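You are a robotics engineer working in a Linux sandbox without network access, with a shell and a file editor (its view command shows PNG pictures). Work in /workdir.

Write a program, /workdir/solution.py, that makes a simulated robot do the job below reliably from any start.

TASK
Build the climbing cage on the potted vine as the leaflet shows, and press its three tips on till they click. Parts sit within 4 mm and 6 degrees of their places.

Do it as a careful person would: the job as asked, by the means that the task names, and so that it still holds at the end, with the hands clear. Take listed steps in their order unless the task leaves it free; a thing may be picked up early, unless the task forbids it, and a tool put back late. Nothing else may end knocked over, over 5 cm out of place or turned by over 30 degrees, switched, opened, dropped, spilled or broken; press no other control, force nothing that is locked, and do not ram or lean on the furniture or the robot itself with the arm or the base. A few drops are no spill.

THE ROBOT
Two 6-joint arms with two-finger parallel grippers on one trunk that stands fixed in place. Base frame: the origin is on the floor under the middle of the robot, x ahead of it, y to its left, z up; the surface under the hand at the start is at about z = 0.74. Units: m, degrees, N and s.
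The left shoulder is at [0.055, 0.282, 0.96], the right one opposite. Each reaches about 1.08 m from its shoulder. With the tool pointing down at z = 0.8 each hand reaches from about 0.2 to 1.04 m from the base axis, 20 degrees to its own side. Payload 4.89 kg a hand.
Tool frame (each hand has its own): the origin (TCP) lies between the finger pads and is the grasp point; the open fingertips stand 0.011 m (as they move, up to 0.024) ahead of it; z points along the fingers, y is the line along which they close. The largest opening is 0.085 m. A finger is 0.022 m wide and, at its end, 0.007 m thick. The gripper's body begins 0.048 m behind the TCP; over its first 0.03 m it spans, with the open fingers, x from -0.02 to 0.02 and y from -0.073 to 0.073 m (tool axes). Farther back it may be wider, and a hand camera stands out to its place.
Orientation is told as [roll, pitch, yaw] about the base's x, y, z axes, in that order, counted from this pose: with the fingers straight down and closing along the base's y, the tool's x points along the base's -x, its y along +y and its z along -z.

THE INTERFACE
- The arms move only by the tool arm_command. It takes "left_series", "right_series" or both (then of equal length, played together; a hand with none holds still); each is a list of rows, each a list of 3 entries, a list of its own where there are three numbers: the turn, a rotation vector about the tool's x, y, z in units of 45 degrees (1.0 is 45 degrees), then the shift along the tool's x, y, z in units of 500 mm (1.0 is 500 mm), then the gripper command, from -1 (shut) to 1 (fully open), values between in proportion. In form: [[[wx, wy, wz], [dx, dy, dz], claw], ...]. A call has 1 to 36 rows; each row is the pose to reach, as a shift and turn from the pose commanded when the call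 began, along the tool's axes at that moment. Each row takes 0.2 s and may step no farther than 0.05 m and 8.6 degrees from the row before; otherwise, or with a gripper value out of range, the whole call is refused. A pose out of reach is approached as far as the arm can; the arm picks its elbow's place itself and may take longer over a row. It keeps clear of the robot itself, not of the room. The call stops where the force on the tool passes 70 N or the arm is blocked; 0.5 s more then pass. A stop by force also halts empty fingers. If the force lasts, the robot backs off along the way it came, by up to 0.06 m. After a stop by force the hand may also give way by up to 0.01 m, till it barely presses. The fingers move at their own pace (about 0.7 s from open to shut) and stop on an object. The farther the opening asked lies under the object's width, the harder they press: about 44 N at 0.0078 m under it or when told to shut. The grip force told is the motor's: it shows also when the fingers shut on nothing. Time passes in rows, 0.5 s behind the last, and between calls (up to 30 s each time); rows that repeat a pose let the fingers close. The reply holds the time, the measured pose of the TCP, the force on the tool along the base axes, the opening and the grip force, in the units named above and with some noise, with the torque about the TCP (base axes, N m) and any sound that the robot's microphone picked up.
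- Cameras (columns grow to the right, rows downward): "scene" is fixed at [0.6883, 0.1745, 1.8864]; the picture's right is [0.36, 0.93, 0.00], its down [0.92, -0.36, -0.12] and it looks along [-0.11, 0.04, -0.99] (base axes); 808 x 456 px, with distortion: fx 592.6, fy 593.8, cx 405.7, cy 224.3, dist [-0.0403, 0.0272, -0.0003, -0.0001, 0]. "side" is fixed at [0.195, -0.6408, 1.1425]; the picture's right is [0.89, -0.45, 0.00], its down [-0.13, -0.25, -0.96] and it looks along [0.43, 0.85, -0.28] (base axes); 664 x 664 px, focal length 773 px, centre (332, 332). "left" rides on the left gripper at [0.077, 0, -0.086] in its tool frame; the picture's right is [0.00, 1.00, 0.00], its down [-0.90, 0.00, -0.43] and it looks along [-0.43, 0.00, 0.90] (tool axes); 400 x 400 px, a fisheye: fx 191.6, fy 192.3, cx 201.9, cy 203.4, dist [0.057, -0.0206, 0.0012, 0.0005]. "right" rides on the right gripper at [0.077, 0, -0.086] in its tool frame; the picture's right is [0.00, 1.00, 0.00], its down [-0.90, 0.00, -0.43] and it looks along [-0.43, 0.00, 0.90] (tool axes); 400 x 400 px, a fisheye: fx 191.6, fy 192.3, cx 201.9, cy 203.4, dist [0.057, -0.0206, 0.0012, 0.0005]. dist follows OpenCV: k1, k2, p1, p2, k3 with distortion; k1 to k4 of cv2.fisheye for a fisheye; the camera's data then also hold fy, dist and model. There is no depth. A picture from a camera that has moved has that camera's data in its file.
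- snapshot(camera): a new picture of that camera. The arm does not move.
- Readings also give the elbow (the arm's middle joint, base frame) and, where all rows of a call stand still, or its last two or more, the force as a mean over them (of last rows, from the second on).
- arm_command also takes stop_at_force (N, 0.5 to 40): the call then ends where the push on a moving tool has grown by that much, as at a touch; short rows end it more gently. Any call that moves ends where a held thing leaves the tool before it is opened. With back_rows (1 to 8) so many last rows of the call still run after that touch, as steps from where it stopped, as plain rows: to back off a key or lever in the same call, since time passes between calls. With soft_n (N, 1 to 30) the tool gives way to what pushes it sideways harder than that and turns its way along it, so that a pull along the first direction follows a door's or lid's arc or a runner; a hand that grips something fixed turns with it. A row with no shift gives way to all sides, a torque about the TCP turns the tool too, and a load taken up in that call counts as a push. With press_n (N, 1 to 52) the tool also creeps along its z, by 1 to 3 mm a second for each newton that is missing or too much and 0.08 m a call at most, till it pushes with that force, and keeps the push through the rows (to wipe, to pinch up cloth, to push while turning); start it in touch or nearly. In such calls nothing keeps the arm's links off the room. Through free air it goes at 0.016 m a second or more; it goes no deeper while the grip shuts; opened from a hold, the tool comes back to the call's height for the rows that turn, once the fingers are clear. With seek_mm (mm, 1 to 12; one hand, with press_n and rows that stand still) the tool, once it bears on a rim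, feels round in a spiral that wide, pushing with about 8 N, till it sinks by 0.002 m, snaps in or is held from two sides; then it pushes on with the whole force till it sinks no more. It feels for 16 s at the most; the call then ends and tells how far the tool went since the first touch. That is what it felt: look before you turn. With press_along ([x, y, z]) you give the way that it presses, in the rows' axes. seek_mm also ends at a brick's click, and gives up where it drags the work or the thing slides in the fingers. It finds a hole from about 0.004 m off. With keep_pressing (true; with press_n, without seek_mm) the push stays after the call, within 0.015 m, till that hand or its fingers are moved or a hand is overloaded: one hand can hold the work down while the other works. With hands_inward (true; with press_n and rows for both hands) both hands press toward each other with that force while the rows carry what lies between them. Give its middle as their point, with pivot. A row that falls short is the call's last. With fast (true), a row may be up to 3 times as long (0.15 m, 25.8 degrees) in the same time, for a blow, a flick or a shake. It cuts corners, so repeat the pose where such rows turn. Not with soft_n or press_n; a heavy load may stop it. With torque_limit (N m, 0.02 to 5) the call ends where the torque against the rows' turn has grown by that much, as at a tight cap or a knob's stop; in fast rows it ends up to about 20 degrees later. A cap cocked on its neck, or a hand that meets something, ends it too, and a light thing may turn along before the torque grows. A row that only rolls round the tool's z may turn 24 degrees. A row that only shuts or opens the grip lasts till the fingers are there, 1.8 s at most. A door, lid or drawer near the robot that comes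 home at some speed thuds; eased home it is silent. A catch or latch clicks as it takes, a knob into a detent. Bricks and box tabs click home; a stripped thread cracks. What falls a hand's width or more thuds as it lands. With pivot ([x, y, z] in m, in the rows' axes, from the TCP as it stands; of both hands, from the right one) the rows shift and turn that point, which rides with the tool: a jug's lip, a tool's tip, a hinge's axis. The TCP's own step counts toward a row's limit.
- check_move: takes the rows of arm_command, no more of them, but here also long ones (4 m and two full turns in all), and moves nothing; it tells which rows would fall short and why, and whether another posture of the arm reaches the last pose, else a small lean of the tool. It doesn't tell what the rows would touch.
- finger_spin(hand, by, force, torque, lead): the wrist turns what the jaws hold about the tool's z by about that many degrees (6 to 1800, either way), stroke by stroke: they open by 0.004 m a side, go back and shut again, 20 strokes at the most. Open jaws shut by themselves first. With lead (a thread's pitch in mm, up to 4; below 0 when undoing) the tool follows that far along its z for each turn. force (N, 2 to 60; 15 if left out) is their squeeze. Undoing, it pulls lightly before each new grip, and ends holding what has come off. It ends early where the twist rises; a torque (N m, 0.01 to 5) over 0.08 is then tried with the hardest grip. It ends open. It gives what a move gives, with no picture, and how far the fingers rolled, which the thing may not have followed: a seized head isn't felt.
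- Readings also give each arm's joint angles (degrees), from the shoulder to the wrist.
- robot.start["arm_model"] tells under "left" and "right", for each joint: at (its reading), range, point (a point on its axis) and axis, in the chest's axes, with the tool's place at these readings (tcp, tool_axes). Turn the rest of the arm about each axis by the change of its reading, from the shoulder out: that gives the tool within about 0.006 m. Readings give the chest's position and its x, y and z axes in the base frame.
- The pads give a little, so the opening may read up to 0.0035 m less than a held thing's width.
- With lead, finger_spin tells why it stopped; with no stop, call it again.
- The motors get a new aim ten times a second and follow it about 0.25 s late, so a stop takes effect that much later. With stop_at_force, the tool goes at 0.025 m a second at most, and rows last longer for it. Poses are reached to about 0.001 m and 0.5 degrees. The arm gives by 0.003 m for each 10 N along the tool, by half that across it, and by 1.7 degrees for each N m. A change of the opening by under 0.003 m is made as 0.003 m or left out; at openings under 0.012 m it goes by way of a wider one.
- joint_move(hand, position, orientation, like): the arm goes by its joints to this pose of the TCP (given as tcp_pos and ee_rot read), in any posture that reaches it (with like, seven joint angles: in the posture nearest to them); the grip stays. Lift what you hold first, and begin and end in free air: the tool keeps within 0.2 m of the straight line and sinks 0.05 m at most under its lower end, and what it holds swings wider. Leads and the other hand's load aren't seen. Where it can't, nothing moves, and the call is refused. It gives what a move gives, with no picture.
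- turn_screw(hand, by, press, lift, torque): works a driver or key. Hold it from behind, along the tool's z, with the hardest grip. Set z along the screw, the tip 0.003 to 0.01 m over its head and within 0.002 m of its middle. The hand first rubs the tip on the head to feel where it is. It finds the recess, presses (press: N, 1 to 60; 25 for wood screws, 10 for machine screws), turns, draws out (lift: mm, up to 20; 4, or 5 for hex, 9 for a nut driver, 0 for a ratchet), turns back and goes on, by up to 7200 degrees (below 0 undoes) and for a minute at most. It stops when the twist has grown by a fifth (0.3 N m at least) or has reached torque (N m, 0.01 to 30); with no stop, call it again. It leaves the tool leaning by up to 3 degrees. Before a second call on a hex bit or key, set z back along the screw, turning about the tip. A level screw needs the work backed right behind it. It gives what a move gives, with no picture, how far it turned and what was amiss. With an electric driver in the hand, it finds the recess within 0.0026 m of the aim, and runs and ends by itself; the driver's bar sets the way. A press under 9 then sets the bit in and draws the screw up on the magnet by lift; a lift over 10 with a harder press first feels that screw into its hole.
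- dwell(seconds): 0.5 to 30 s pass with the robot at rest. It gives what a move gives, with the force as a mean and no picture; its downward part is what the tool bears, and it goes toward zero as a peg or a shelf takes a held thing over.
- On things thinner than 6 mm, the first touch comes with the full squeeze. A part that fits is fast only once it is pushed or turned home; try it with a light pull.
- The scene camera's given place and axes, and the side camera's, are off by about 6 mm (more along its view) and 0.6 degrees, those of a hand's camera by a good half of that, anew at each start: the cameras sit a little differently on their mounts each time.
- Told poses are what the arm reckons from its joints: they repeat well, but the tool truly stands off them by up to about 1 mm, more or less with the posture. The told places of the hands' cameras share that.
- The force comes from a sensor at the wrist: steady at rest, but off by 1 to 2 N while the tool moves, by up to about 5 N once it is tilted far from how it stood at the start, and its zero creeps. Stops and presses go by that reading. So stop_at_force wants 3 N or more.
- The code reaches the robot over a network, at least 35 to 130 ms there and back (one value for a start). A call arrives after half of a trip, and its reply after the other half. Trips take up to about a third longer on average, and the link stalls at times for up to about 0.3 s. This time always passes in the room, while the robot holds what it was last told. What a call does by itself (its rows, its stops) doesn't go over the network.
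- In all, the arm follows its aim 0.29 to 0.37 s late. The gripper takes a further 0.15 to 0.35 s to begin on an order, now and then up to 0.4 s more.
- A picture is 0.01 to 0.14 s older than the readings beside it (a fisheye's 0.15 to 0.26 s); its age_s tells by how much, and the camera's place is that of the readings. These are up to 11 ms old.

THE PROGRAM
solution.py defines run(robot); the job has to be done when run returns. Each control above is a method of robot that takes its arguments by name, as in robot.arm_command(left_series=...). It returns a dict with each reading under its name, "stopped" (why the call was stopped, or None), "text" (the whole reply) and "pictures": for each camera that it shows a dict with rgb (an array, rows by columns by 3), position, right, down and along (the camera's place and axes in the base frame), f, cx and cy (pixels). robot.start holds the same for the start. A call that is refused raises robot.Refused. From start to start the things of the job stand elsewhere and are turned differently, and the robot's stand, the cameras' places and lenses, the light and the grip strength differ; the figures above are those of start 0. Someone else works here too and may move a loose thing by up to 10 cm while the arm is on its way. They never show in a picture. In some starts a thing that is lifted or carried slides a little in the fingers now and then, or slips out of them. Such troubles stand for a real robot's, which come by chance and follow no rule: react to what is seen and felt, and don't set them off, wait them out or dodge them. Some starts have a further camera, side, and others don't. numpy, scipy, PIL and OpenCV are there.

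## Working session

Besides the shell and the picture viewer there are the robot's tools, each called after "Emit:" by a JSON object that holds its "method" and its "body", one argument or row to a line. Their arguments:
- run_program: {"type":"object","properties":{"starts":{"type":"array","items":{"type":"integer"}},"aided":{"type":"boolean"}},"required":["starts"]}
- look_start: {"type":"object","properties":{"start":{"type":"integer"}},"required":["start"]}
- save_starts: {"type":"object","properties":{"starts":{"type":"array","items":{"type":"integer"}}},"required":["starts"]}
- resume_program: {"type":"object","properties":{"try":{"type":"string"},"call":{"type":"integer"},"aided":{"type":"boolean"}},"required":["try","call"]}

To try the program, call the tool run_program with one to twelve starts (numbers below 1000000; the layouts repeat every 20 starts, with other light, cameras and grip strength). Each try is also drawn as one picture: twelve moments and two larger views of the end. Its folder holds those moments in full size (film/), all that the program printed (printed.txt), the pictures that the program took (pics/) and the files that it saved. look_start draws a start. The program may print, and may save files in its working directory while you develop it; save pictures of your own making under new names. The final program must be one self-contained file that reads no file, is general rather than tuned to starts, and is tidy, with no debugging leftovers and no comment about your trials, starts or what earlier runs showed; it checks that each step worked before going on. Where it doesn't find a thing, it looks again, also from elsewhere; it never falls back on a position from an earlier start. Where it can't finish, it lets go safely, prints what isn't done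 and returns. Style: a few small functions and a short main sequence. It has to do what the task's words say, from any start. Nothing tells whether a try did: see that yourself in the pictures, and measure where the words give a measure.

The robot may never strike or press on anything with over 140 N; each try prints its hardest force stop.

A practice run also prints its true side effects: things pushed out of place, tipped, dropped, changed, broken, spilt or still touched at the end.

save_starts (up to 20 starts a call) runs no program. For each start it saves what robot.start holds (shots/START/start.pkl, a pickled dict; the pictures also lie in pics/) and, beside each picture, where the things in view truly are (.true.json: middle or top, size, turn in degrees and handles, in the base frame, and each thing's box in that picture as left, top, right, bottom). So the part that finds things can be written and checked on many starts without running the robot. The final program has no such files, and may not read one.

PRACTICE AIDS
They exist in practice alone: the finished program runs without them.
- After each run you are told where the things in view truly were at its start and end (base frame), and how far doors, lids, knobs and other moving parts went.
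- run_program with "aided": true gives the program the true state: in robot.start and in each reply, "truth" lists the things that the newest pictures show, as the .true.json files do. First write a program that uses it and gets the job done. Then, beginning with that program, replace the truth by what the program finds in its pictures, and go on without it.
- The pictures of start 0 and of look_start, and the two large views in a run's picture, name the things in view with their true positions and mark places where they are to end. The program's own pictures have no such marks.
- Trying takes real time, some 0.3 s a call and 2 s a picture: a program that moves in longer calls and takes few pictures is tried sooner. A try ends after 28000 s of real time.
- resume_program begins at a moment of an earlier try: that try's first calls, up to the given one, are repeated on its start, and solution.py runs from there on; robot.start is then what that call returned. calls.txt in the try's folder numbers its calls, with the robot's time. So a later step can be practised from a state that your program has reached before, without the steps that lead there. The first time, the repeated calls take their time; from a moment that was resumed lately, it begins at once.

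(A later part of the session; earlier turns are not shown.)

View /workdir/runs/024_start486/film.png

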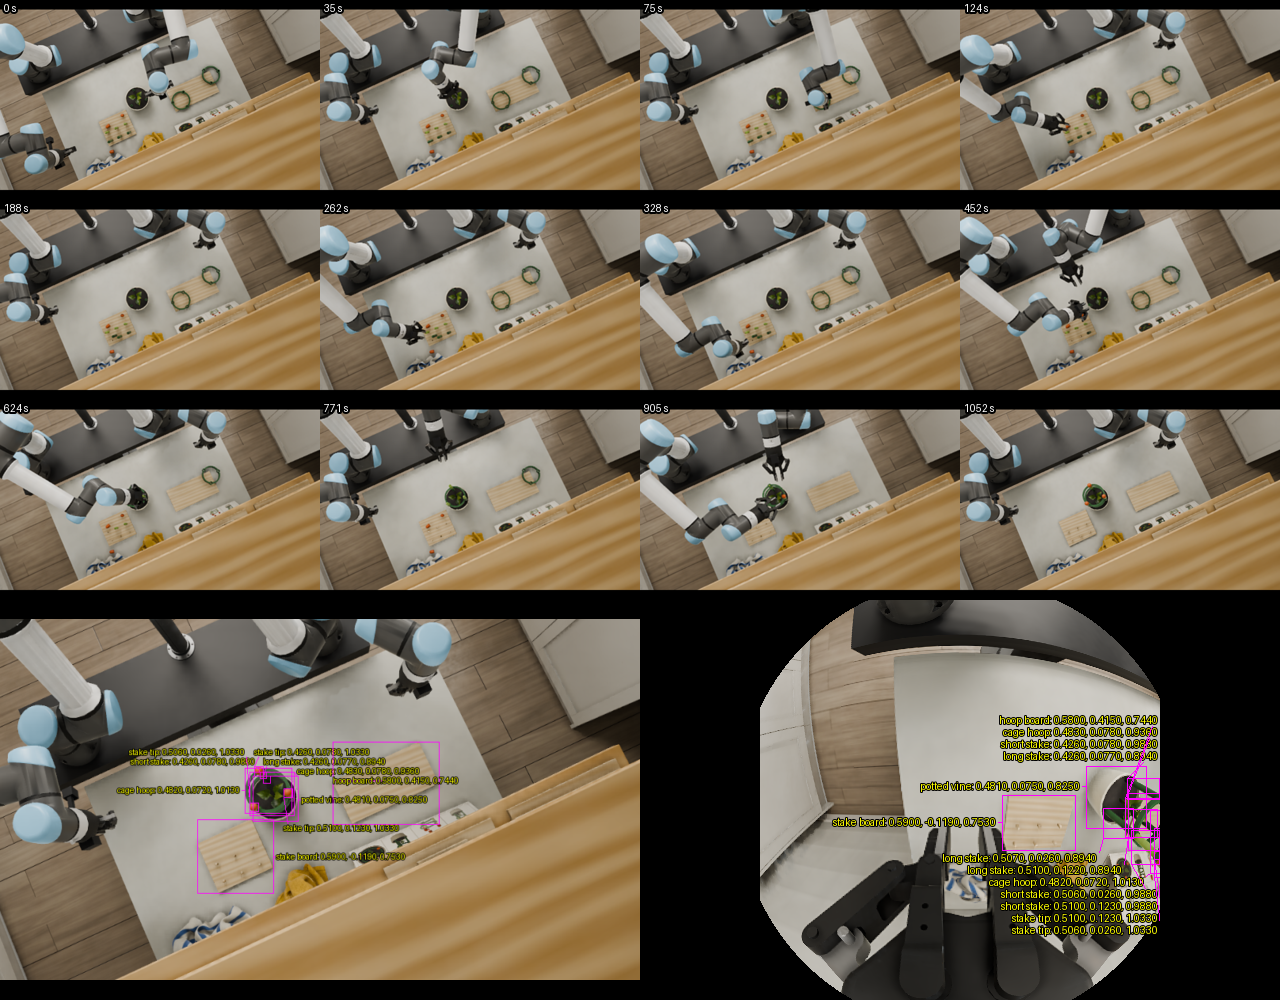

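View /workdir/runs/024_start465/film.png

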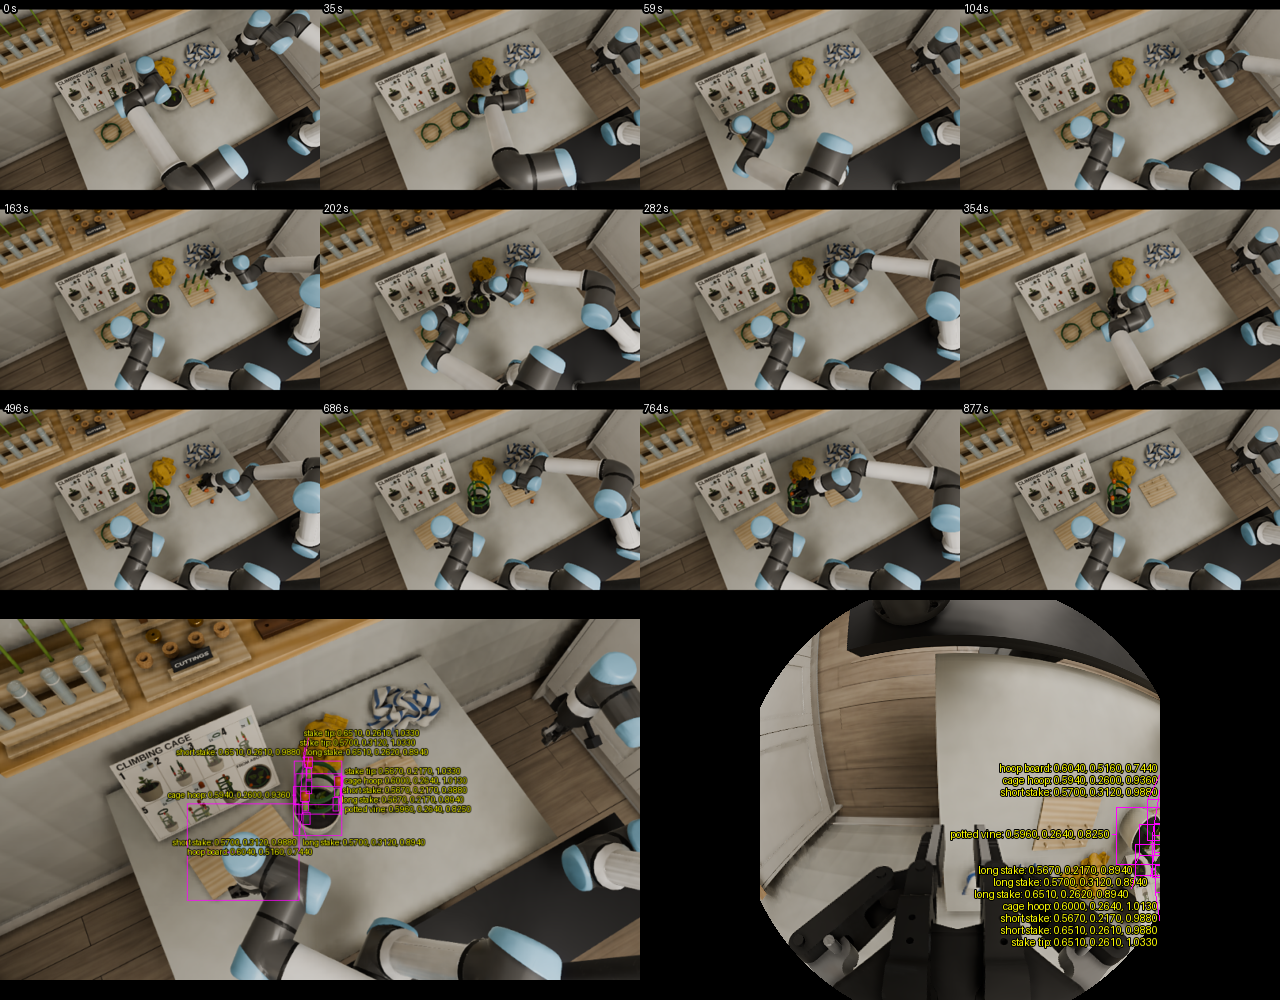

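Emit:
{"method": "run_program", "body": {
  "starts": [602,624,647,669,691,713,735,756,761,783,806,834]
}}

```text
start 602: the program ran to its end; ended at 955 s after 631 calls; force stops 0; side effects: none; picture: runs/025_start602/film.png
truly, at the start (base frame, m): potted vine middle [0.587, 0.21, 0.825], turned 89.0 degrees; long stake middle [0.7, 0.055, 0.813], turned -92.0 degrees; long stake middle [0.698, -0.007, 0.813], turned -92.0 degrees; long stake middle [0.697, -0.069, 0.813], turned -92.0 degrees; cage hoop middle [0.669, 0.622, 0.755], turned -161.0 degrees; short stake middle [0.642, 0.056, 0.795], turned -92.0 degrees; short stake middle [0.64, -0.006, 0.795], turned -92.0 degrees; short stake middle [0.639, -0.068, 0.795], turned -92.0 degrees; cage hoop middle [0.644, 0.407, 0.755], turned -144.0 degrees; stake tip middle [0.538, -0.014, 0.75], turned 111.0 degrees; stake tip middle [0.578, -0.086, 0.759], turned 43.0 degrees; stake tip middle [0.602, 0.079, 0.759], turned -87.0 degrees; hoop board middle [0.635, 0.511, 0.744], turned -92.0 degrees; name plate middle [0.825, 0.44, 1.41], turned -90.0 degrees; stake board middle [0.64, -0.006, 0.753], turned -92.0 degrees; bored cork middle [0.875, 0.359, 1.4], turned -90.0 degrees
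truly, at the end (base frame, m): potted vine middle [0.587, 0.21, 0.825], turned 89.0 degrees; long stake middle [0.532, 0.21, 0.894], turned -33.0 degrees; long stake middle [0.615, 0.161, 0.894], turned 10.0 degrees; long stake middle [0.615, 0.257, 0.894], turned -60.0 degrees; cage hoop middle [0.583, 0.209, 1.013], turned 179.0 degrees; short stake middle [0.532, 0.21, 0.988], turned -51.0 degrees; short stake middle [0.614, 0.161, 0.988], turned -61.0 degrees; short stake middle [0.615, 0.256, 0.988], turned -33.0 degrees; cage hoop middle [0.584, 0.209, 0.936], turned 180.0 degrees; stake tip middle [0.614, 0.161, 1.033], turned -153.0 degrees; stake tip middle [0.615, 0.256, 1.033], turned 152.0 degrees; stake tip middle [0.532, 0.21, 1.033], turned 166.0 degrees; hoop board middle [0.635, 0.511, 0.744], turned -92.0 degrees
Setback: the tip is not where it was.
The cage is built and its tips are pressed on.

start 624: the program ran to its end; ended at 968 s after 603 calls; force stops 0; side effects: none; picture: runs/025_start624/film.png
truly, at the start (base frame, m): potted vine middle [0.482, 0.174, 0.825], turned 146.0 degrees; long stake middle [0.648, -0.008, 0.813], turned -90.0 degrees; long stake middle [0.648, -0.07, 0.813], turned -90.0 degrees; long stake middle [0.648, -0.132, 0.813], turned -90.0 degrees; cage hoop middle [0.572, 0.599, 0.755], turned -3.0 degrees; short stake middle [0.59, -0.008, 0.795], turned -90.0 degrees; short stake middle [0.59, -0.07, 0.795], turned -90.0 degrees; short stake middle [0.59, -0.132, 0.795], turned -90.0 degrees; cage hoop middle [0.563, 0.443, 0.755], turned -3.0 degrees; stake tip middle [0.619, 0.039, 0.752], turned -171.0 degrees; stake tip middle [0.526, -0.035, 0.759], turned -170.0 degrees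; stake tip middle [0.693, 0.023, 0.75], turned 10.0 degrees; tea towel middle [0.806, -0.232, 0.763], its own corners [[0.816, -0.093, 0.741], [0.737, -0.239, 0.741], [0.878, -0.339, 0.741], [0.884, -0.2, 0.752]], 23% lying open; stake board middle [0.59, -0.07, 0.753], turned -90.0 degrees; cage leaflet middle [0.848, 0.501, 0.873], turned -94.0 degrees; hoop board middle [0.569, 0.521, 0.744], turned -93.0 degrees
truly, at the end (base frame, m): potted vine middle [0.482, 0.174, 0.825], turned 146.0 degrees; long stake middle [0.451, 0.129, 0.894], turned -37.0 degrees; long stake middle [0.458, 0.224, 0.894], turned -7.0 degrees; long stake middle [0.537, 0.171, 0.894], turned -94.0 degrees; cage hoop middle [0.48, 0.171, 1.013], turned -124.0 degrees; short stake middle [0.452, 0.129, 0.988], turned -45.0 degrees; short stake middle [0.457, 0.223, 0.988], turned -5.0 degrees; short stake middle [0.537, 0.17, 0.988], turned -62.0 degrees; cage hoop middle [0.485, 0.174, 0.936], turned -4.0 degrees; stake tip middle [0.452, 0.13, 1.033], turned 151.0 degrees; stake tip middle [0.537, 0.17, 1.033], turned 148.0 degrees; stake tip middle [0.457, 0.223, 1.033], turned 78.0 degrees; hoop board middle [0.569, 0.521, 0.744], turned -93.0 degrees
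The cage is built and its tips are pressed on.

start 647: the program ran to its end; ended at 910 s after 578 calls; force stops 0; side effects: none; picture: runs/025_start647/film.png
truly, at the start (base frame, m): potted vine middle [0.54, 0.203, 0.825], turned 11.0 degrees; long stake middle [0.71, -0.002, 0.813], turned -87.0 degrees; long stake middle [0.713, -0.064, 0.813], turned -87.0 degrees; long stake middle [0.715, -0.126, 0.813], turned -87.0 degrees; cage hoop middle [0.625, 0.6, 0.755], turned 138.0 degrees; short stake middle [0.652, -0.005, 0.795], turned -87.0 degrees; short stake middle [0.655, -0.067, 0.795], turned -87.0 degrees; short stake middle [0.658, -0.129, 0.795], turned -87.0 degrees; cage hoop middle [0.644, 0.406, 0.755], turned 4.0 degrees; stake tip middle [0.701, 0.054, 0.75], turned -81.0 degrees; stake tip middle [0.554, 0.024, 0.75], turned 177.0 degrees; stake tip middle [0.575, -0.046, 0.759], turned 121.0 degrees; hoop board middle [0.644, 0.474, 0.744], turned -92.0 degrees; cage leaflet middle [0.881, 0.426, 0.873], turned -90.0 degrees; stake board middle [0.655, -0.067, 0.753], turned -87.0 degrees
truly, at the end (base frame, m): potted vine middle [0.54, 0.203, 0.825], turned 11.0 degrees; long stake middle [0.498, 0.167, 0.894], turned -48.0 degrees; long stake middle [0.592, 0.185, 0.894], turned -63.0 degrees; long stake middle [0.529, 0.257, 0.894], turned -17.0 degrees; cage hoop middle [0.54, 0.207, 1.013], turned 101.0 degrees; short stake middle [0.498, 0.166, 0.988], turned -41.0 degrees; short stake middle [0.592, 0.184, 0.988], turned -45.0 degrees; short stake middle [0.529, 0.256, 0.988], turned -26.0 degrees; cage hoop middle [0.544, 0.202, 0.936], turned -19.0 degrees; stake tip middle [0.498, 0.166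, 1.033], turned -109.0 degrees; stake tip middle [0.592, 0.184, 1.033], turned 151.0 degrees; stake tip middle [0.529, 0.256, 1.033], turned 149.0 degrees; hoop board middle [0.644, 0.474, 0.744], turned -92.0 degrees
The cage is built and its tips are pressed on.

start 669: the program ran to its end; ended at 936 s after 606 calls; force stops 0; side effects: none; picture: runs/025_start669/film.png
truly, at the start (base frame, m): potted vine middle [0.551, 0.208, 0.825], turned -50.0 degrees; long stake middle [0.648, 0.042, 0.813], turned -90.0 degrees; long stake middle [0.648, -0.02, 0.813], turned -90.0 degrees; long stake middle [0.648, -0.082, 0.813], turned -90.0 degrees; cage hoop middle [0.578, 0.567, 0.755], turned 63.0 degrees; short stake middle [0.59, 0.042, 0.795], turned -90.0 degrees; short stake middle [0.59, -0.02, 0.795], turned -90.0 degrees; short stake middle [0.59, -0.082, 0.795], turned -90.0 degrees; cage hoop middle [0.534, 0.401, 0.755], turned -11.0 degrees; stake tip middle [0.522, 0.053, 0.759], turned 10.0 degrees; stake tip middle [0.527, -0.054, 0.759], turned 104.0 degrees; stake tip middle [0.54, -0.15, 0.75], turned 54.0 degrees; stake board middle [0.59, -0.02, 0.753], turned -90.0 degrees; tea towel middle [0.806, -0.182, 0.763], its own corners [[0.816, -0.044, 0.741], [0.737, -0.189, 0.741], [0.878, -0.29, 0.741], [0.884, -0.15, 0.752]], 23% lying open; name plate middle [0.775, 0.44, 1.41], turned -90.0 degrees; hoop board middle [0.593, 0.502, 0.744], turned -95.0 degrees
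truly, at the end (base frame, m): potted vine middle [0.551, 0.208, 0.825], turned -50.0 degrees; long stake middle [0.561, 0.154, 0.894], turned 7.0 degrees; long stake middle [0.499, 0.227, 0.894], turned -68.0 degrees; long stake middle [0.593, 0.244, 0.894], turned -53.0 degrees; cage hoop middle [0.554, 0.211, 1.013], turned 40.0 degrees; short stake middle [0.561, 0.154, 0.988], turned -65.0 degrees; short stake middle [0.499, 0.226, 0.988], turned -30.0 degrees; short stake middle [0.593, 0.244, 0.988], turned -59.0 degrees; cage hoop middle [0.555, 0.211, 0.936], turned 40.0 degrees; stake tip middle [0.561, 0.154, 1.033], turned 137.0 degrees; stake tip middle [0.499, 0.226, 1.033], turned 179.0 degrees; stake tip middle [0.593, 0.244, 1.033], turned 34.0 degrees; hoop board middle [0.593, 0.502, 0.744], turned -95.0 degrees
truly, parts that move: brown carton back top flap turns from 90 (shut) to 0 (open) degrees: 0 at the start, 0 to 0 on the way, 0 at the end; brown carton back wall turns from 90 (shut) to 0 (open) degrees: 178 at the start, 178 to 178 on the way, 178 at the end; brown carton left wall turns from 90 (shut) to 0 (open) degrees: 2 at the start, 2 to 2 on the way, 2 at the end; brown carton left top flap turns from 90 (shut) to 0 (open) degrees: 0 at the start, 0 to 0 on the way, 0 at the end
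Setback: the tip is not where it was.
The cage is built and its tips are pressed on.

start 691: the program ran to its end; ended at 889 s after 579 calls; force stops 0; side effects: none; picture: runs/025_start691/film.png
truly, at the start (base frame, m): potted vine middle [0.506, 0.232, 0.825], turned -55.0 degrees; long stake middle [0.648, 0.042, 0.813], turned -90.0 degrees; long stake middle [0.648, -0.02, 0.813], turned -90.0 degrees; long stake middle [0.648, -0.082, 0.813], turned -90.0 degrees; cage hoop middle [0.609, 0.634, 0.755], turned 0.0 degrees; short stake middle [0.59, 0.042, 0.795], turned -90.0 degrees; short stake middle [0.59, -0.02, 0.795], turned -90.0 degrees; short stake middle [0.59, -0.082, 0.795], turned -90.0 degrees; cage hoop middle [0.531, 0.452, 0.755], turned -82.0 degrees; stake tip middle [0.558, 0.029, 0.759], turned 80.0 degrees; stake tip middle [0.531, 0.09, 0.75], turned 84.0 degrees; stake tip middle [0.607, -0.128, 0.752], turned -12.0 degrees; stake board middle [0.59, -0.02, 0.753], turned -90.0 degrees; tea towel middle [0.806, -0.182, 0.763], its own corners [[0.816, -0.044, 0.741], [0.737, -0.189, 0.741], [0.878, -0.29, 0.741], [0.884, -0.15, 0.752]], 23% lying open; hoop board middle [0.578, 0.527, 0.744], turned -89.0 degrees; cage leaflet middle [0.848, 0.474, 0.873], turned -94.0 degrees
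truly, at the end (base frame, m): potted vine middle [0.506, 0.232, 0.825], turned -55.0 degrees; long stake middle [0.511, 0.177, 0.894], turned 6.0 degrees; long stake middle [0.456, 0.256, 0.894], turned -7.0 degrees; long stake middle [0.551, 0.264, 0.894], turned -70.0 degrees; cage hoop middle [0.506, 0.228, 1.013], turned -84.0 degrees; short stake middle [0.511, 0.177, 0.988], turned -59.0 degrees; short stake middle [0.456, 0.255, 0.988], turned -29.0 degrees; short stake middle [0.551, 0.265, 0.988], turned -49.0 degrees; cage hoop middle [0.506, 0.229, 0.936], turned -86.0 degrees; stake tip middle [0.456, 0.255, 1.033], turned 179.0 degrees; stake tip middle [0.511, 0.177, 1.033], turned 159.0 degrees; stake tip middle [0.551, 0.265, 1.034], turned 147.0 degrees; hoop board middle [0.578, 0.527, 0.744], turned -89.0 degrees
The cage is built and its tips are pressed on.

start 713: the program ran to its end; ended at 1049 s after 665 calls; force stops 0; side effects: none; picture: runs/025_start713/film.png
truly, at the start (base frame, m): potted vine middle [0.532, 0.131, 0.825], turned 173.0 degrees; long stake middle [0.69, -0.045, 0.813], turned -85.0 degrees; long stake middle [0.696, -0.107, 0.813], turned -85.0 degrees; long stake middle [0.701, -0.169, 0.813], turned -85.0 degrees; cage hoop middle [0.649, 0.544, 0.755], turned 128.0 degrees; short stake middle [0.632, -0.05, 0.795], turned -85.0 degrees; short stake middle [0.638, -0.112, 0.795], turned -85.0 degrees; short stake middle [0.643, -0.174, 0.795], turned -85.0 degrees; cage hoop middle [0.671, 0.382, 0.755], turned -89.0 degrees; stake tip middle [0.529, -0.17, 0.75], turned -153.0 degrees; stake tip middle [0.599, -0.06, 0.759], turned -69.0 degrees; stake tip middle [0.592, -0.164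, 0.759], turned -75.0 degrees; stake board middle [0.638, -0.112, 0.753], turned -85.0 degrees; tea towel middle [0.856, -0.282, 0.763], its own corners [[0.866, -0.144, 0.741], [0.787, -0.289, 0.741], [0.928, -0.39, 0.741], [0.934, -0.25, 0.752]], 23% lying open; name plate middle [0.825, 0.34, 1.41], turned -90.0 degrees
truly, at the end (base frame, m): potted vine middle [0.532, 0.131, 0.825], turned 173.0 degrees; long stake middle [0.525, 0.075, 0.894], turned -4.0 degrees; long stake middle [0.488, 0.163, 0.894], turned -20.0 degrees; long stake middle [0.582, 0.152, 0.894], turned -64.0 degrees; cage hoop middle [0.529, 0.132, 1.013], turned 143.0 degrees; short stake middle [0.525, 0.075, 0.988], turned -53.0 degrees; short stake middle [0.488, 0.163, 0.988], turned -27.0 degrees; short stake middle [0.582, 0.153, 0.988], turned -51.0 degrees; cage hoop middle [0.532, 0.126, 0.936], turned -97.0 degrees; stake tip middle [0.582, 0.153, 1.033], turned -51.0 degrees; stake tip middle [0.488, 0.163, 1.033], turned -178.0 degrees; stake tip middle [0.525, 0.075, 1.033], turned -14.0 degrees; hoop board middle [0.635, 0.459, 0.744], turned -90.0 degrees
Setback: the tip slipped out.
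The cage is built and its tips are pressed on.

start 735: the program ran to its end; ended at 1056 s after 679 calls; force stops 0; side effects: none; picture: runs/025_start735/film.png
truly, at the start (base frame, m): potted vine middle [0.482, 0.077, 0.825], turned -3.0 degrees; long stake middle [0.66, -0.12, 0.813], turned -94.0 degrees; long stake middle [0.655, -0.181, 0.813], turned -94.0 degrees; long stake middle [0.651, -0.243, 0.813], turned -94.0 degrees; cage hoop middle [0.536, 0.52, 0.753], turned 120.0 degrees; short stake middle [0.602, -0.115, 0.795], turned -94.0 degrees; short stake middle [0.598, -0.177, 0.795], turned -94.0 degrees; short stake middle [0.593, -0.239, 0.795], turned -94.0 degrees; cage hoop middle [0.522, 0.303, 0.755], turned -68.0 degrees; stake tip middle [0.544, -0.111, 0.763], turned -94.0 degrees; stake tip middle [0.535, -0.197, 0.759], turned -174.0 degrees; stake tip middle [0.516, -0.237, 0.759], turned -20.0 degrees; stake board middle [0.598, -0.177, 0.753], turned -94.0 degrees; hoop board middle [0.582, 0.368, 0.744], turned -92.0 degrees; cage leaflet middle [0.837, 0.31, 0.873], turned -91.0 degrees; rack rail middle [0.805, -0.025, 1.386], turned -90.0 degrees
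truly, at the end (base frame, m): potted vine middle [0.482, 0.077, 0.825], turned -3.0 degrees; long stake middle [0.433, 0.052, 0.894], turned -72.0 degrees; long stake middle [0.528, 0.048, 0.894], turned -68.0 degrees; long stake middle [0.484, 0.132, 0.894], turned -20.0 degrees; cage hoop middle [0.484, 0.075, 1.013], turned -33.0 degrees; short stake middle [0.433, 0.052, 0.988], turned -47.0 degrees; short stake middle [0.528, 0.048, 0.988], turned -55.0 degrees; short stake middle [0.484, 0.131, 0.988], turned -34.0 degrees; cage hoop middle [0.478, 0.076, 0.936], turned -152.0 degrees; stake tip middle [0.433, 0.052, 1.033], turned -1.0 degrees; stake tip middle [0.484, 0.131, 1.033], turned 133.0 degrees; stake tip middle [0.528, 0.047, 1.033], turned 149.0 degrees; hoop board middle [0.582, 0.368, 0.744], turned -92.0 degrees; stake board middle [0.598, -0.177, 0.753], turned -94.0 degrees
Setback: the tip slipped out.
The cage is built and its tips are pressed on.

start 756: the program ran to its end; ended at 857 s after 544 calls; force stops 0; side effects: none; picture: runs/025_start756/film.png
truly, at the start (base frame, m): potted vine middle [0.5, 0.152, 0.825], turned 13.0 degrees; long stake middle [0.648, -0.008, 0.813], turned -90.0 degrees; long stake middle [0.648, -0.07, 0.813], turned -90.0 degrees; long stake middle [0.648, -0.132, 0.813], turned -90.0 degrees; cage hoop middle [0.55, 0.612, 0.755], turned 174.0 degrees; short stake middle [0.59, -0.008, 0.795], turned -90.0 degrees; short stake middle [0.59, -0.07, 0.795], turned -90.0 degrees; short stake middle [0.59, -0.132, 0.795], turned -90.0 degrees; cage hoop middle [0.58, 0.379, 0.755], turned -52.0 degrees; stake tip middle [0.535, -0.035, 0.759], turned -8.0 degrees; stake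 tip middle [0.557, -0.098, 0.759], turned 96.0 degrees; stake tip middle [0.489, -0.125, 0.75], turned -170.0 degrees; stake board middle [0.59, -0.07, 0.753], turned -90.0 degrees; tea towel middle [0.806, -0.232, 0.763], its own corners [[0.816, -0.094, 0.741], [0.737, -0.239, 0.741], [0.878, -0.34, 0.741], [0.884, -0.2, 0.752]], 23% lying open; yellow t-shirt middle [0.808, 0.074, 0.772], its own corners (two of the hem, then the upper outer ends) [[0.729, 0.07, 0.741], [0.801, 0.078, 0.741], [0.857, -0.024, 0.741], [0.753, 0.151, 0.741]], the middle of its top edge [0.892, 0.052, 0.745], 20% lying open; hoop board middle [0.58, 0.495, 0.744], turned -91.0 degrees
truly, at the end (base frame, m): potted vine middle [0.5, 0.152, 0.825], turned 13.0 degrees; long stake middle [0.459, 0.115, 0.894], turned -48.0 degrees; long stake middle [0.552, 0.137, 0.894], turned -63.0 degrees; long stake middle [0.488, 0.206, 0.894], turned -5.0 degrees; cage hoop middle [0.5, 0.156, 1.013], turned 103.0 degrees; short stake middle [0.459, 0.115, 0.988], turned -48.0 degrees; short stake middle [0.552, 0.136, 0.988], turned -62.0 degrees; short stake middle [0.488, 0.205, 0.988], turned -20.0 degrees; cage hoop middle [0.497, 0.15, 0.936], turned -137.0 degrees; stake tip middle [0.459, 0.115, 1.033], turned 133.0 degrees; stake tip middle [0.552, 0.136, 1.033], turned 152.0 degrees; stake tip middle [0.488, 0.205, 1.033], turned 79.0 degrees; hoop board middle [0.58, 0.495, 0.744], turned -91.0 degrees
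truly, parts that move: brown carton left top flap turns from 90 (shut) to 0 (open) degrees: 0 at the start, 0 to 0 on the way, 0 at the end
The cage is built and its tips are pressed on.

start 761: the program ran to its end; ended at 898 s after 582 calls; force stops 0; side effects: none; picture: runs/025_start761/film.png
truly, at the start (base frame, m): potted vine middle [0.59, 0.17, 0.825], turned -133.0 degrees; long stake middle [0.648, -0.008, 0.813], turned -90.0 degrees; long stake middle [0.648, -0.07, 0.813], turned -90.0 degrees; long stake middle [0.648, -0.132, 0.813], turned -90.0 degrees; cage hoop middle [0.556, 0.623, 0.755], turned 150.0 degrees; short stake middle [0.59, -0.008, 0.795], turned -90.0 degrees; short stake middle [0.59, -0.07, 0.795], turned -90.0 degrees; short stake middle [0.59, -0.132, 0.795], turned -90.0 degrees; cage hoop middle [0.551, 0.363, 0.755], turned -178.0 degrees; stake tip middle [0.498, 0.01, 0.757], turned 97.0 degrees; stake tip middle [0.548, -0.049, 0.759], turned -56.0 degrees; stake tip middle [0.596, 0.05, 0.75], turned -72.0 degrees; stake board middle [0.59, -0.07, 0.753], turned -90.0 degrees; tea towel middle [0.806, -0.232, 0.763], its own corners [[0.816, -0.094, 0.741], [0.737, -0.239, 0.741], [0.878, -0.34, 0.741], [0.884, -0.2, 0.752]], 23% lying open; name plate middle [0.775, 0.39, 1.41], turned -90.0 degrees; bored cork middle [0.825, 0.309, 1.4], turned -90.0 degrees
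truly, at the end (base frame, m): potted vine middle [0.59, 0.17, 0.825], turned -133.0 degrees; long stake middle [0.537, 0.154, 0.894], turned -72.0 degrees; long stake middle [0.63, 0.133, 0.894], turned -59.0 degrees; long stake middle [0.602, 0.224, 0.894], turned -42.0 degrees; cage hoop middle [0.586, 0.17, 1.013], turned -162.0 degrees; short stake middle [0.536, 0.153, 0.988], turned -33.0 degrees; short stake middle [0.63, 0.133, 0.988], turned -60.0 degrees; short stake middle [0.602, 0.224, 0.988], turned -42.0 degrees; cage hoop middle [0.587, 0.169, 0.936], turned -163.0 degrees; stake tip middle [0.63, 0.133, 1.033], turned 151.0 degrees; stake tip middle [0.602, 0.224, 1.033], turned -176.0 degrees; stake tip middle [0.536, 0.153, 1.033], turned -87.0 degrees; hoop board middle [0.573, 0.472, 0.744], turned -91.0 degrees
truly, parts that move: brown carton left top flap turns from 90 (shut) to 0 (open) degrees: 0 at the start, 0 to 0 on the way, 0 at the end
The cage is built and its tips are pressed on.

start 783: the program ran to its end; ended at 915 s after 591 calls; force stops 0; side effects: none; picture: runs/025_start783/film.png
truly, at the start (base frame, m): potted vine middle [0.616, 0.251, 0.825], turned -40.0 degrees; long stake middle [0.748, 0.092, 0.813], turned -90.0 degrees; long stake middle [0.748, 0.03, 0.813], turned -90.0 degrees; long stake middle [0.748, -0.032, 0.813], turned -90.0 degrees; cage hoop middle [0.67, 0.652, 0.755], turned 114.0 degrees; short stake middle [0.69, 0.092, 0.795], turned -90.0 degrees; short stake middle [0.69, 0.03, 0.795], turned -90.0 degrees; short stake middle [0.69, -0.032, 0.795], turned -90.0 degrees; cage hoop middle [0.66, 0.462, 0.755], turned -55.0 degrees; stake tip middle [0.718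, -0.086, 0.75], turned 86.0 degrees; stake tip middle [0.785, 0.001, 0.753], turned 96.0 degrees; stake tip middle [0.651, -0.034, 0.759], turned -105.0 degrees; stake board middle [0.69, 0.03, 0.753], turned -90.0 degrees; tea towel middle [0.906, -0.132, 0.763], its own corners [[0.916, 0.006, 0.741], [0.837, -0.139, 0.741], [0.978, -0.24, 0.741], [0.984, -0.1, 0.752]], 23% lying open; rack rail middle [0.905, 0.175, 1.386], turned -90.0 degrees; yellow t-shirt middle [0.908, 0.174, 0.772], its own corners (two of the hem, then the upper outer ends) [[0.829, 0.17, 0.741], [0.901, 0.178, 0.741], [0.957, 0.076, 0.741], [0.853, 0.251, 0.741]], the middle of its top edge [0.992, 0.152, 0.745], 20% lying open
truly, at the end (base frame, m): potted vine middle [0.616, 0.251, 0.825], turned -40.0 degrees; long stake middle [0.561, 0.26, 0.894], turned 5.0 degrees; long stake middle [0.635, 0.199, 0.894], turned -8.0 degrees; long stake middle [0.651, 0.293, 0.894], turned -53.0 degrees; cage hoop middle [0.618, 0.254, 1.013], turned 50.0 degrees; short stake middle [0.562, 0.26, 0.988], turned -9.0 degrees; short stake middle [0.635, 0.2, 0.988], turned -59.0 degrees; short stake middle [0.651, 0.293, 0.988], turned -58.0 degrees; cage hoop middle [0.617, 0.247, 0.936], turned -69.0 degrees; stake tip middle [0.651, 0.293, 1.033], turned -123.0 degrees; stake tip middle [0.562, 0.259, 1.033], turned -144.0 degrees; stake tip middle [0.635, 0.2, 1.033], turned 136.0 degrees; hoop board middle [0.659, 0.577, 0.744], turned -82.0 degrees
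The cage is built and its tips are pressed on.

start 806: the program ran to its end; ended at 960 s after 616 calls; force stops 0; side effects: none; picture: runs/025_start806/film.png
truly, at the start (base frame, m): potted vine middle [0.481, 0.075, 0.825], turned 88.0 degrees; long stake middle [0.648, -0.058, 0.813], turned -90.0 degrees; long stake middle [0.648, -0.12, 0.813], turned -90.0 degrees; long stake middle [0.648, -0.182, 0.813], turned -90.0 degrees; cage hoop middle [0.536, 0.566, 0.753], turned -27.0 degrees; short stake middle [0.59, -0.058, 0.795], turned -90.0 degrees; short stake middle [0.59, -0.12, 0.795], turned -90.0 degrees; short stake middle [0.59, -0.182, 0.795], turned -90.0 degrees; cage hoop middle [0.605, 0.322, 0.755], turned 20.0 degrees; stake tip middle [0.532, -0.058, 0.763], turned -90.0 degrees; stake tip middle [0.712, -0.214, 0.75], turned 167.0 degrees; stake tip middle [0.556, -0.17, 0.759], turned 13.0 degrees; cage leaflet middle [0.835, 0.419, 0.873], turned -92.0 degrees; hoop board middle [0.58, 0.415, 0.744], turned -90.0 degrees; tea towel middle [0.806, -0.282, 0.763], its own corners [[0.816, -0.143, 0.741], [0.737, -0.289, 0.741], [0.878, -0.389, 0.741], [0.884, -0.25, 0.752]], 23% lying open; name plate middle [0.775, 0.34, 1.41], turned -90.0 degrees
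truly, at the end (base frame, m): potted vine middle [0.481, 0.075, 0.825], turned 88.0 degrees; long stake middle [0.426, 0.077, 0.894], turned 2.0 degrees; long stake middle [0.507, 0.026, 0.894], turned -5.0 degrees; long stake middle [0.51, 0.122, 0.894], turned -61.0 degrees; cage hoop middle [0.483, 0.072, 1.013], turned -62.0 degrees; short stake middle [0.426, 0.078, 0.988], turned -58.0 degrees; short stake middle [0.507, 0.026, 0.988], turned -58.0 degrees; short stake middle [0.51, 0.122, 0.988], turned -34.0 degrees; cage hoop middle [0.483, 0.079, 0.936], turned 57.0 degrees; stake tip middle [0.426, 0.078, 1.033], turned -82.0 degrees; stake tip middle [0.51, 0.122, 1.033], turned -12.0 degrees; stake tip middle [0.507, 0.026, 1.033], turned 134.0 degrees; hoop board middle [0.58, 0.415, 0.744], turned -90.0 degrees; stake board middle [0.589, -0.118, 0.753], turned -90.0 degrees
Setback: the fingers missed the hoop.
The cage is built and its tips are pressed on.

start 834: the program ran to its end; ended at 922 s after 606 calls; force stops 0; side effects: none; picture: runs/025_start834/film.png
truly, at the start (base frame, m): potted vine middle [0.644, 0.123, 0.825], turned -114.0 degrees; long stake middle [0.748, -0.058, 0.813], turned -90.0 degrees; long stake middle [0.748, -0.12, 0.813], turned -90.0 degrees; long stake middle [0.748, -0.182, 0.813], turned -90.0 degrees; cage hoop middle [0.664, 0.543, 0.755], turned -130.0 degrees; short stake middle [0.69, -0.058, 0.795], turned -90.0 degrees; short stake middle [0.69, -0.12, 0.795], turned -90.0 degrees; short stake middle [0.69, -0.182, 0.795], turned -90.0 degrees; cage hoop middle [0.677, 0.35, 0.755], turned 1.0 degrees; stake tip middle [0.62, -0.193, 0.759], turned 15.0 degrees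; stake tip middle [0.585, -0.069, 0.75], turned 36.0 degrees; stake tip middle [0.692, -0.246, 0.75], turned -122.0 degrees; hoop board middle [0.677, 0.428, 0.744], turned -89.0 degrees; stake board middle [0.69, -0.12, 0.753], turned -90.0 degrees; yellow t-shirt middle [0.908, 0.024, 0.772], its own corners (two of the hem, then the upper outer ends) [[0.829, 0.02, 0.741], [0.901, 0.028, 0.741], [0.957, -0.074, 0.741], [0.853, 0.101, 0.741]], the middle of its top edge [0.992, 0.002, 0.745], 20% lying open
truly, at the end (base frame, m): potted vine middle [0.644, 0.123, 0.825], turned -114.0 degrees; long stake middle [0.599, 0.091, 0.894], turned -54.0 degrees; long stake middle [0.694, 0.101, 0.894], turned -23.0 degrees; long stake middle [0.638, 0.177, 0.894], turned -24.0 degrees; cage hoop middle [0.64, 0.121, 1.013], turned -145.0 degrees; short stake middle [0.599, 0.092, 0.988], turned -41.0 degrees; short stake middle [0.693, 0.1, 0.988], turned -48.0 degrees; short stake middle [0.638, 0.177, 0.988], turned -28.0 degrees; cage hoop middle [0.644, 0.127, 0.936], turned 96.0 degrees; stake tip middle [0.693, 0.1, 1.033], turned 152.0 degrees; stake tip middle [0.599, 0.092, 1.033], turned 70.0 degrees; stake tip middle [0.638, 0.177, 1.033], turned -31.0 degrees; hoop board middle [0.677, 0.428, 0.744], turned -89.0 degrees
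The cage is built and its tips are pressed on.
```

```bash
cd /workdir && cmp solution.py runs/025_start834/solution.py && cmp solution.py runs/024_start301/solution.py && echo same; cat runs/02[45]_*/printed.txt | sort | uniq -c
```

```text
same
      1 Setback: the fingers missed the hoop.
      1 Setback: the long stake is not where it was.
      2 Setback: the long stake slipped out.
      5 Setback: the tip is not where it was.
      4 Setback: the tip slipped out.
     24 The cage is built and its tips are pressed on.
```

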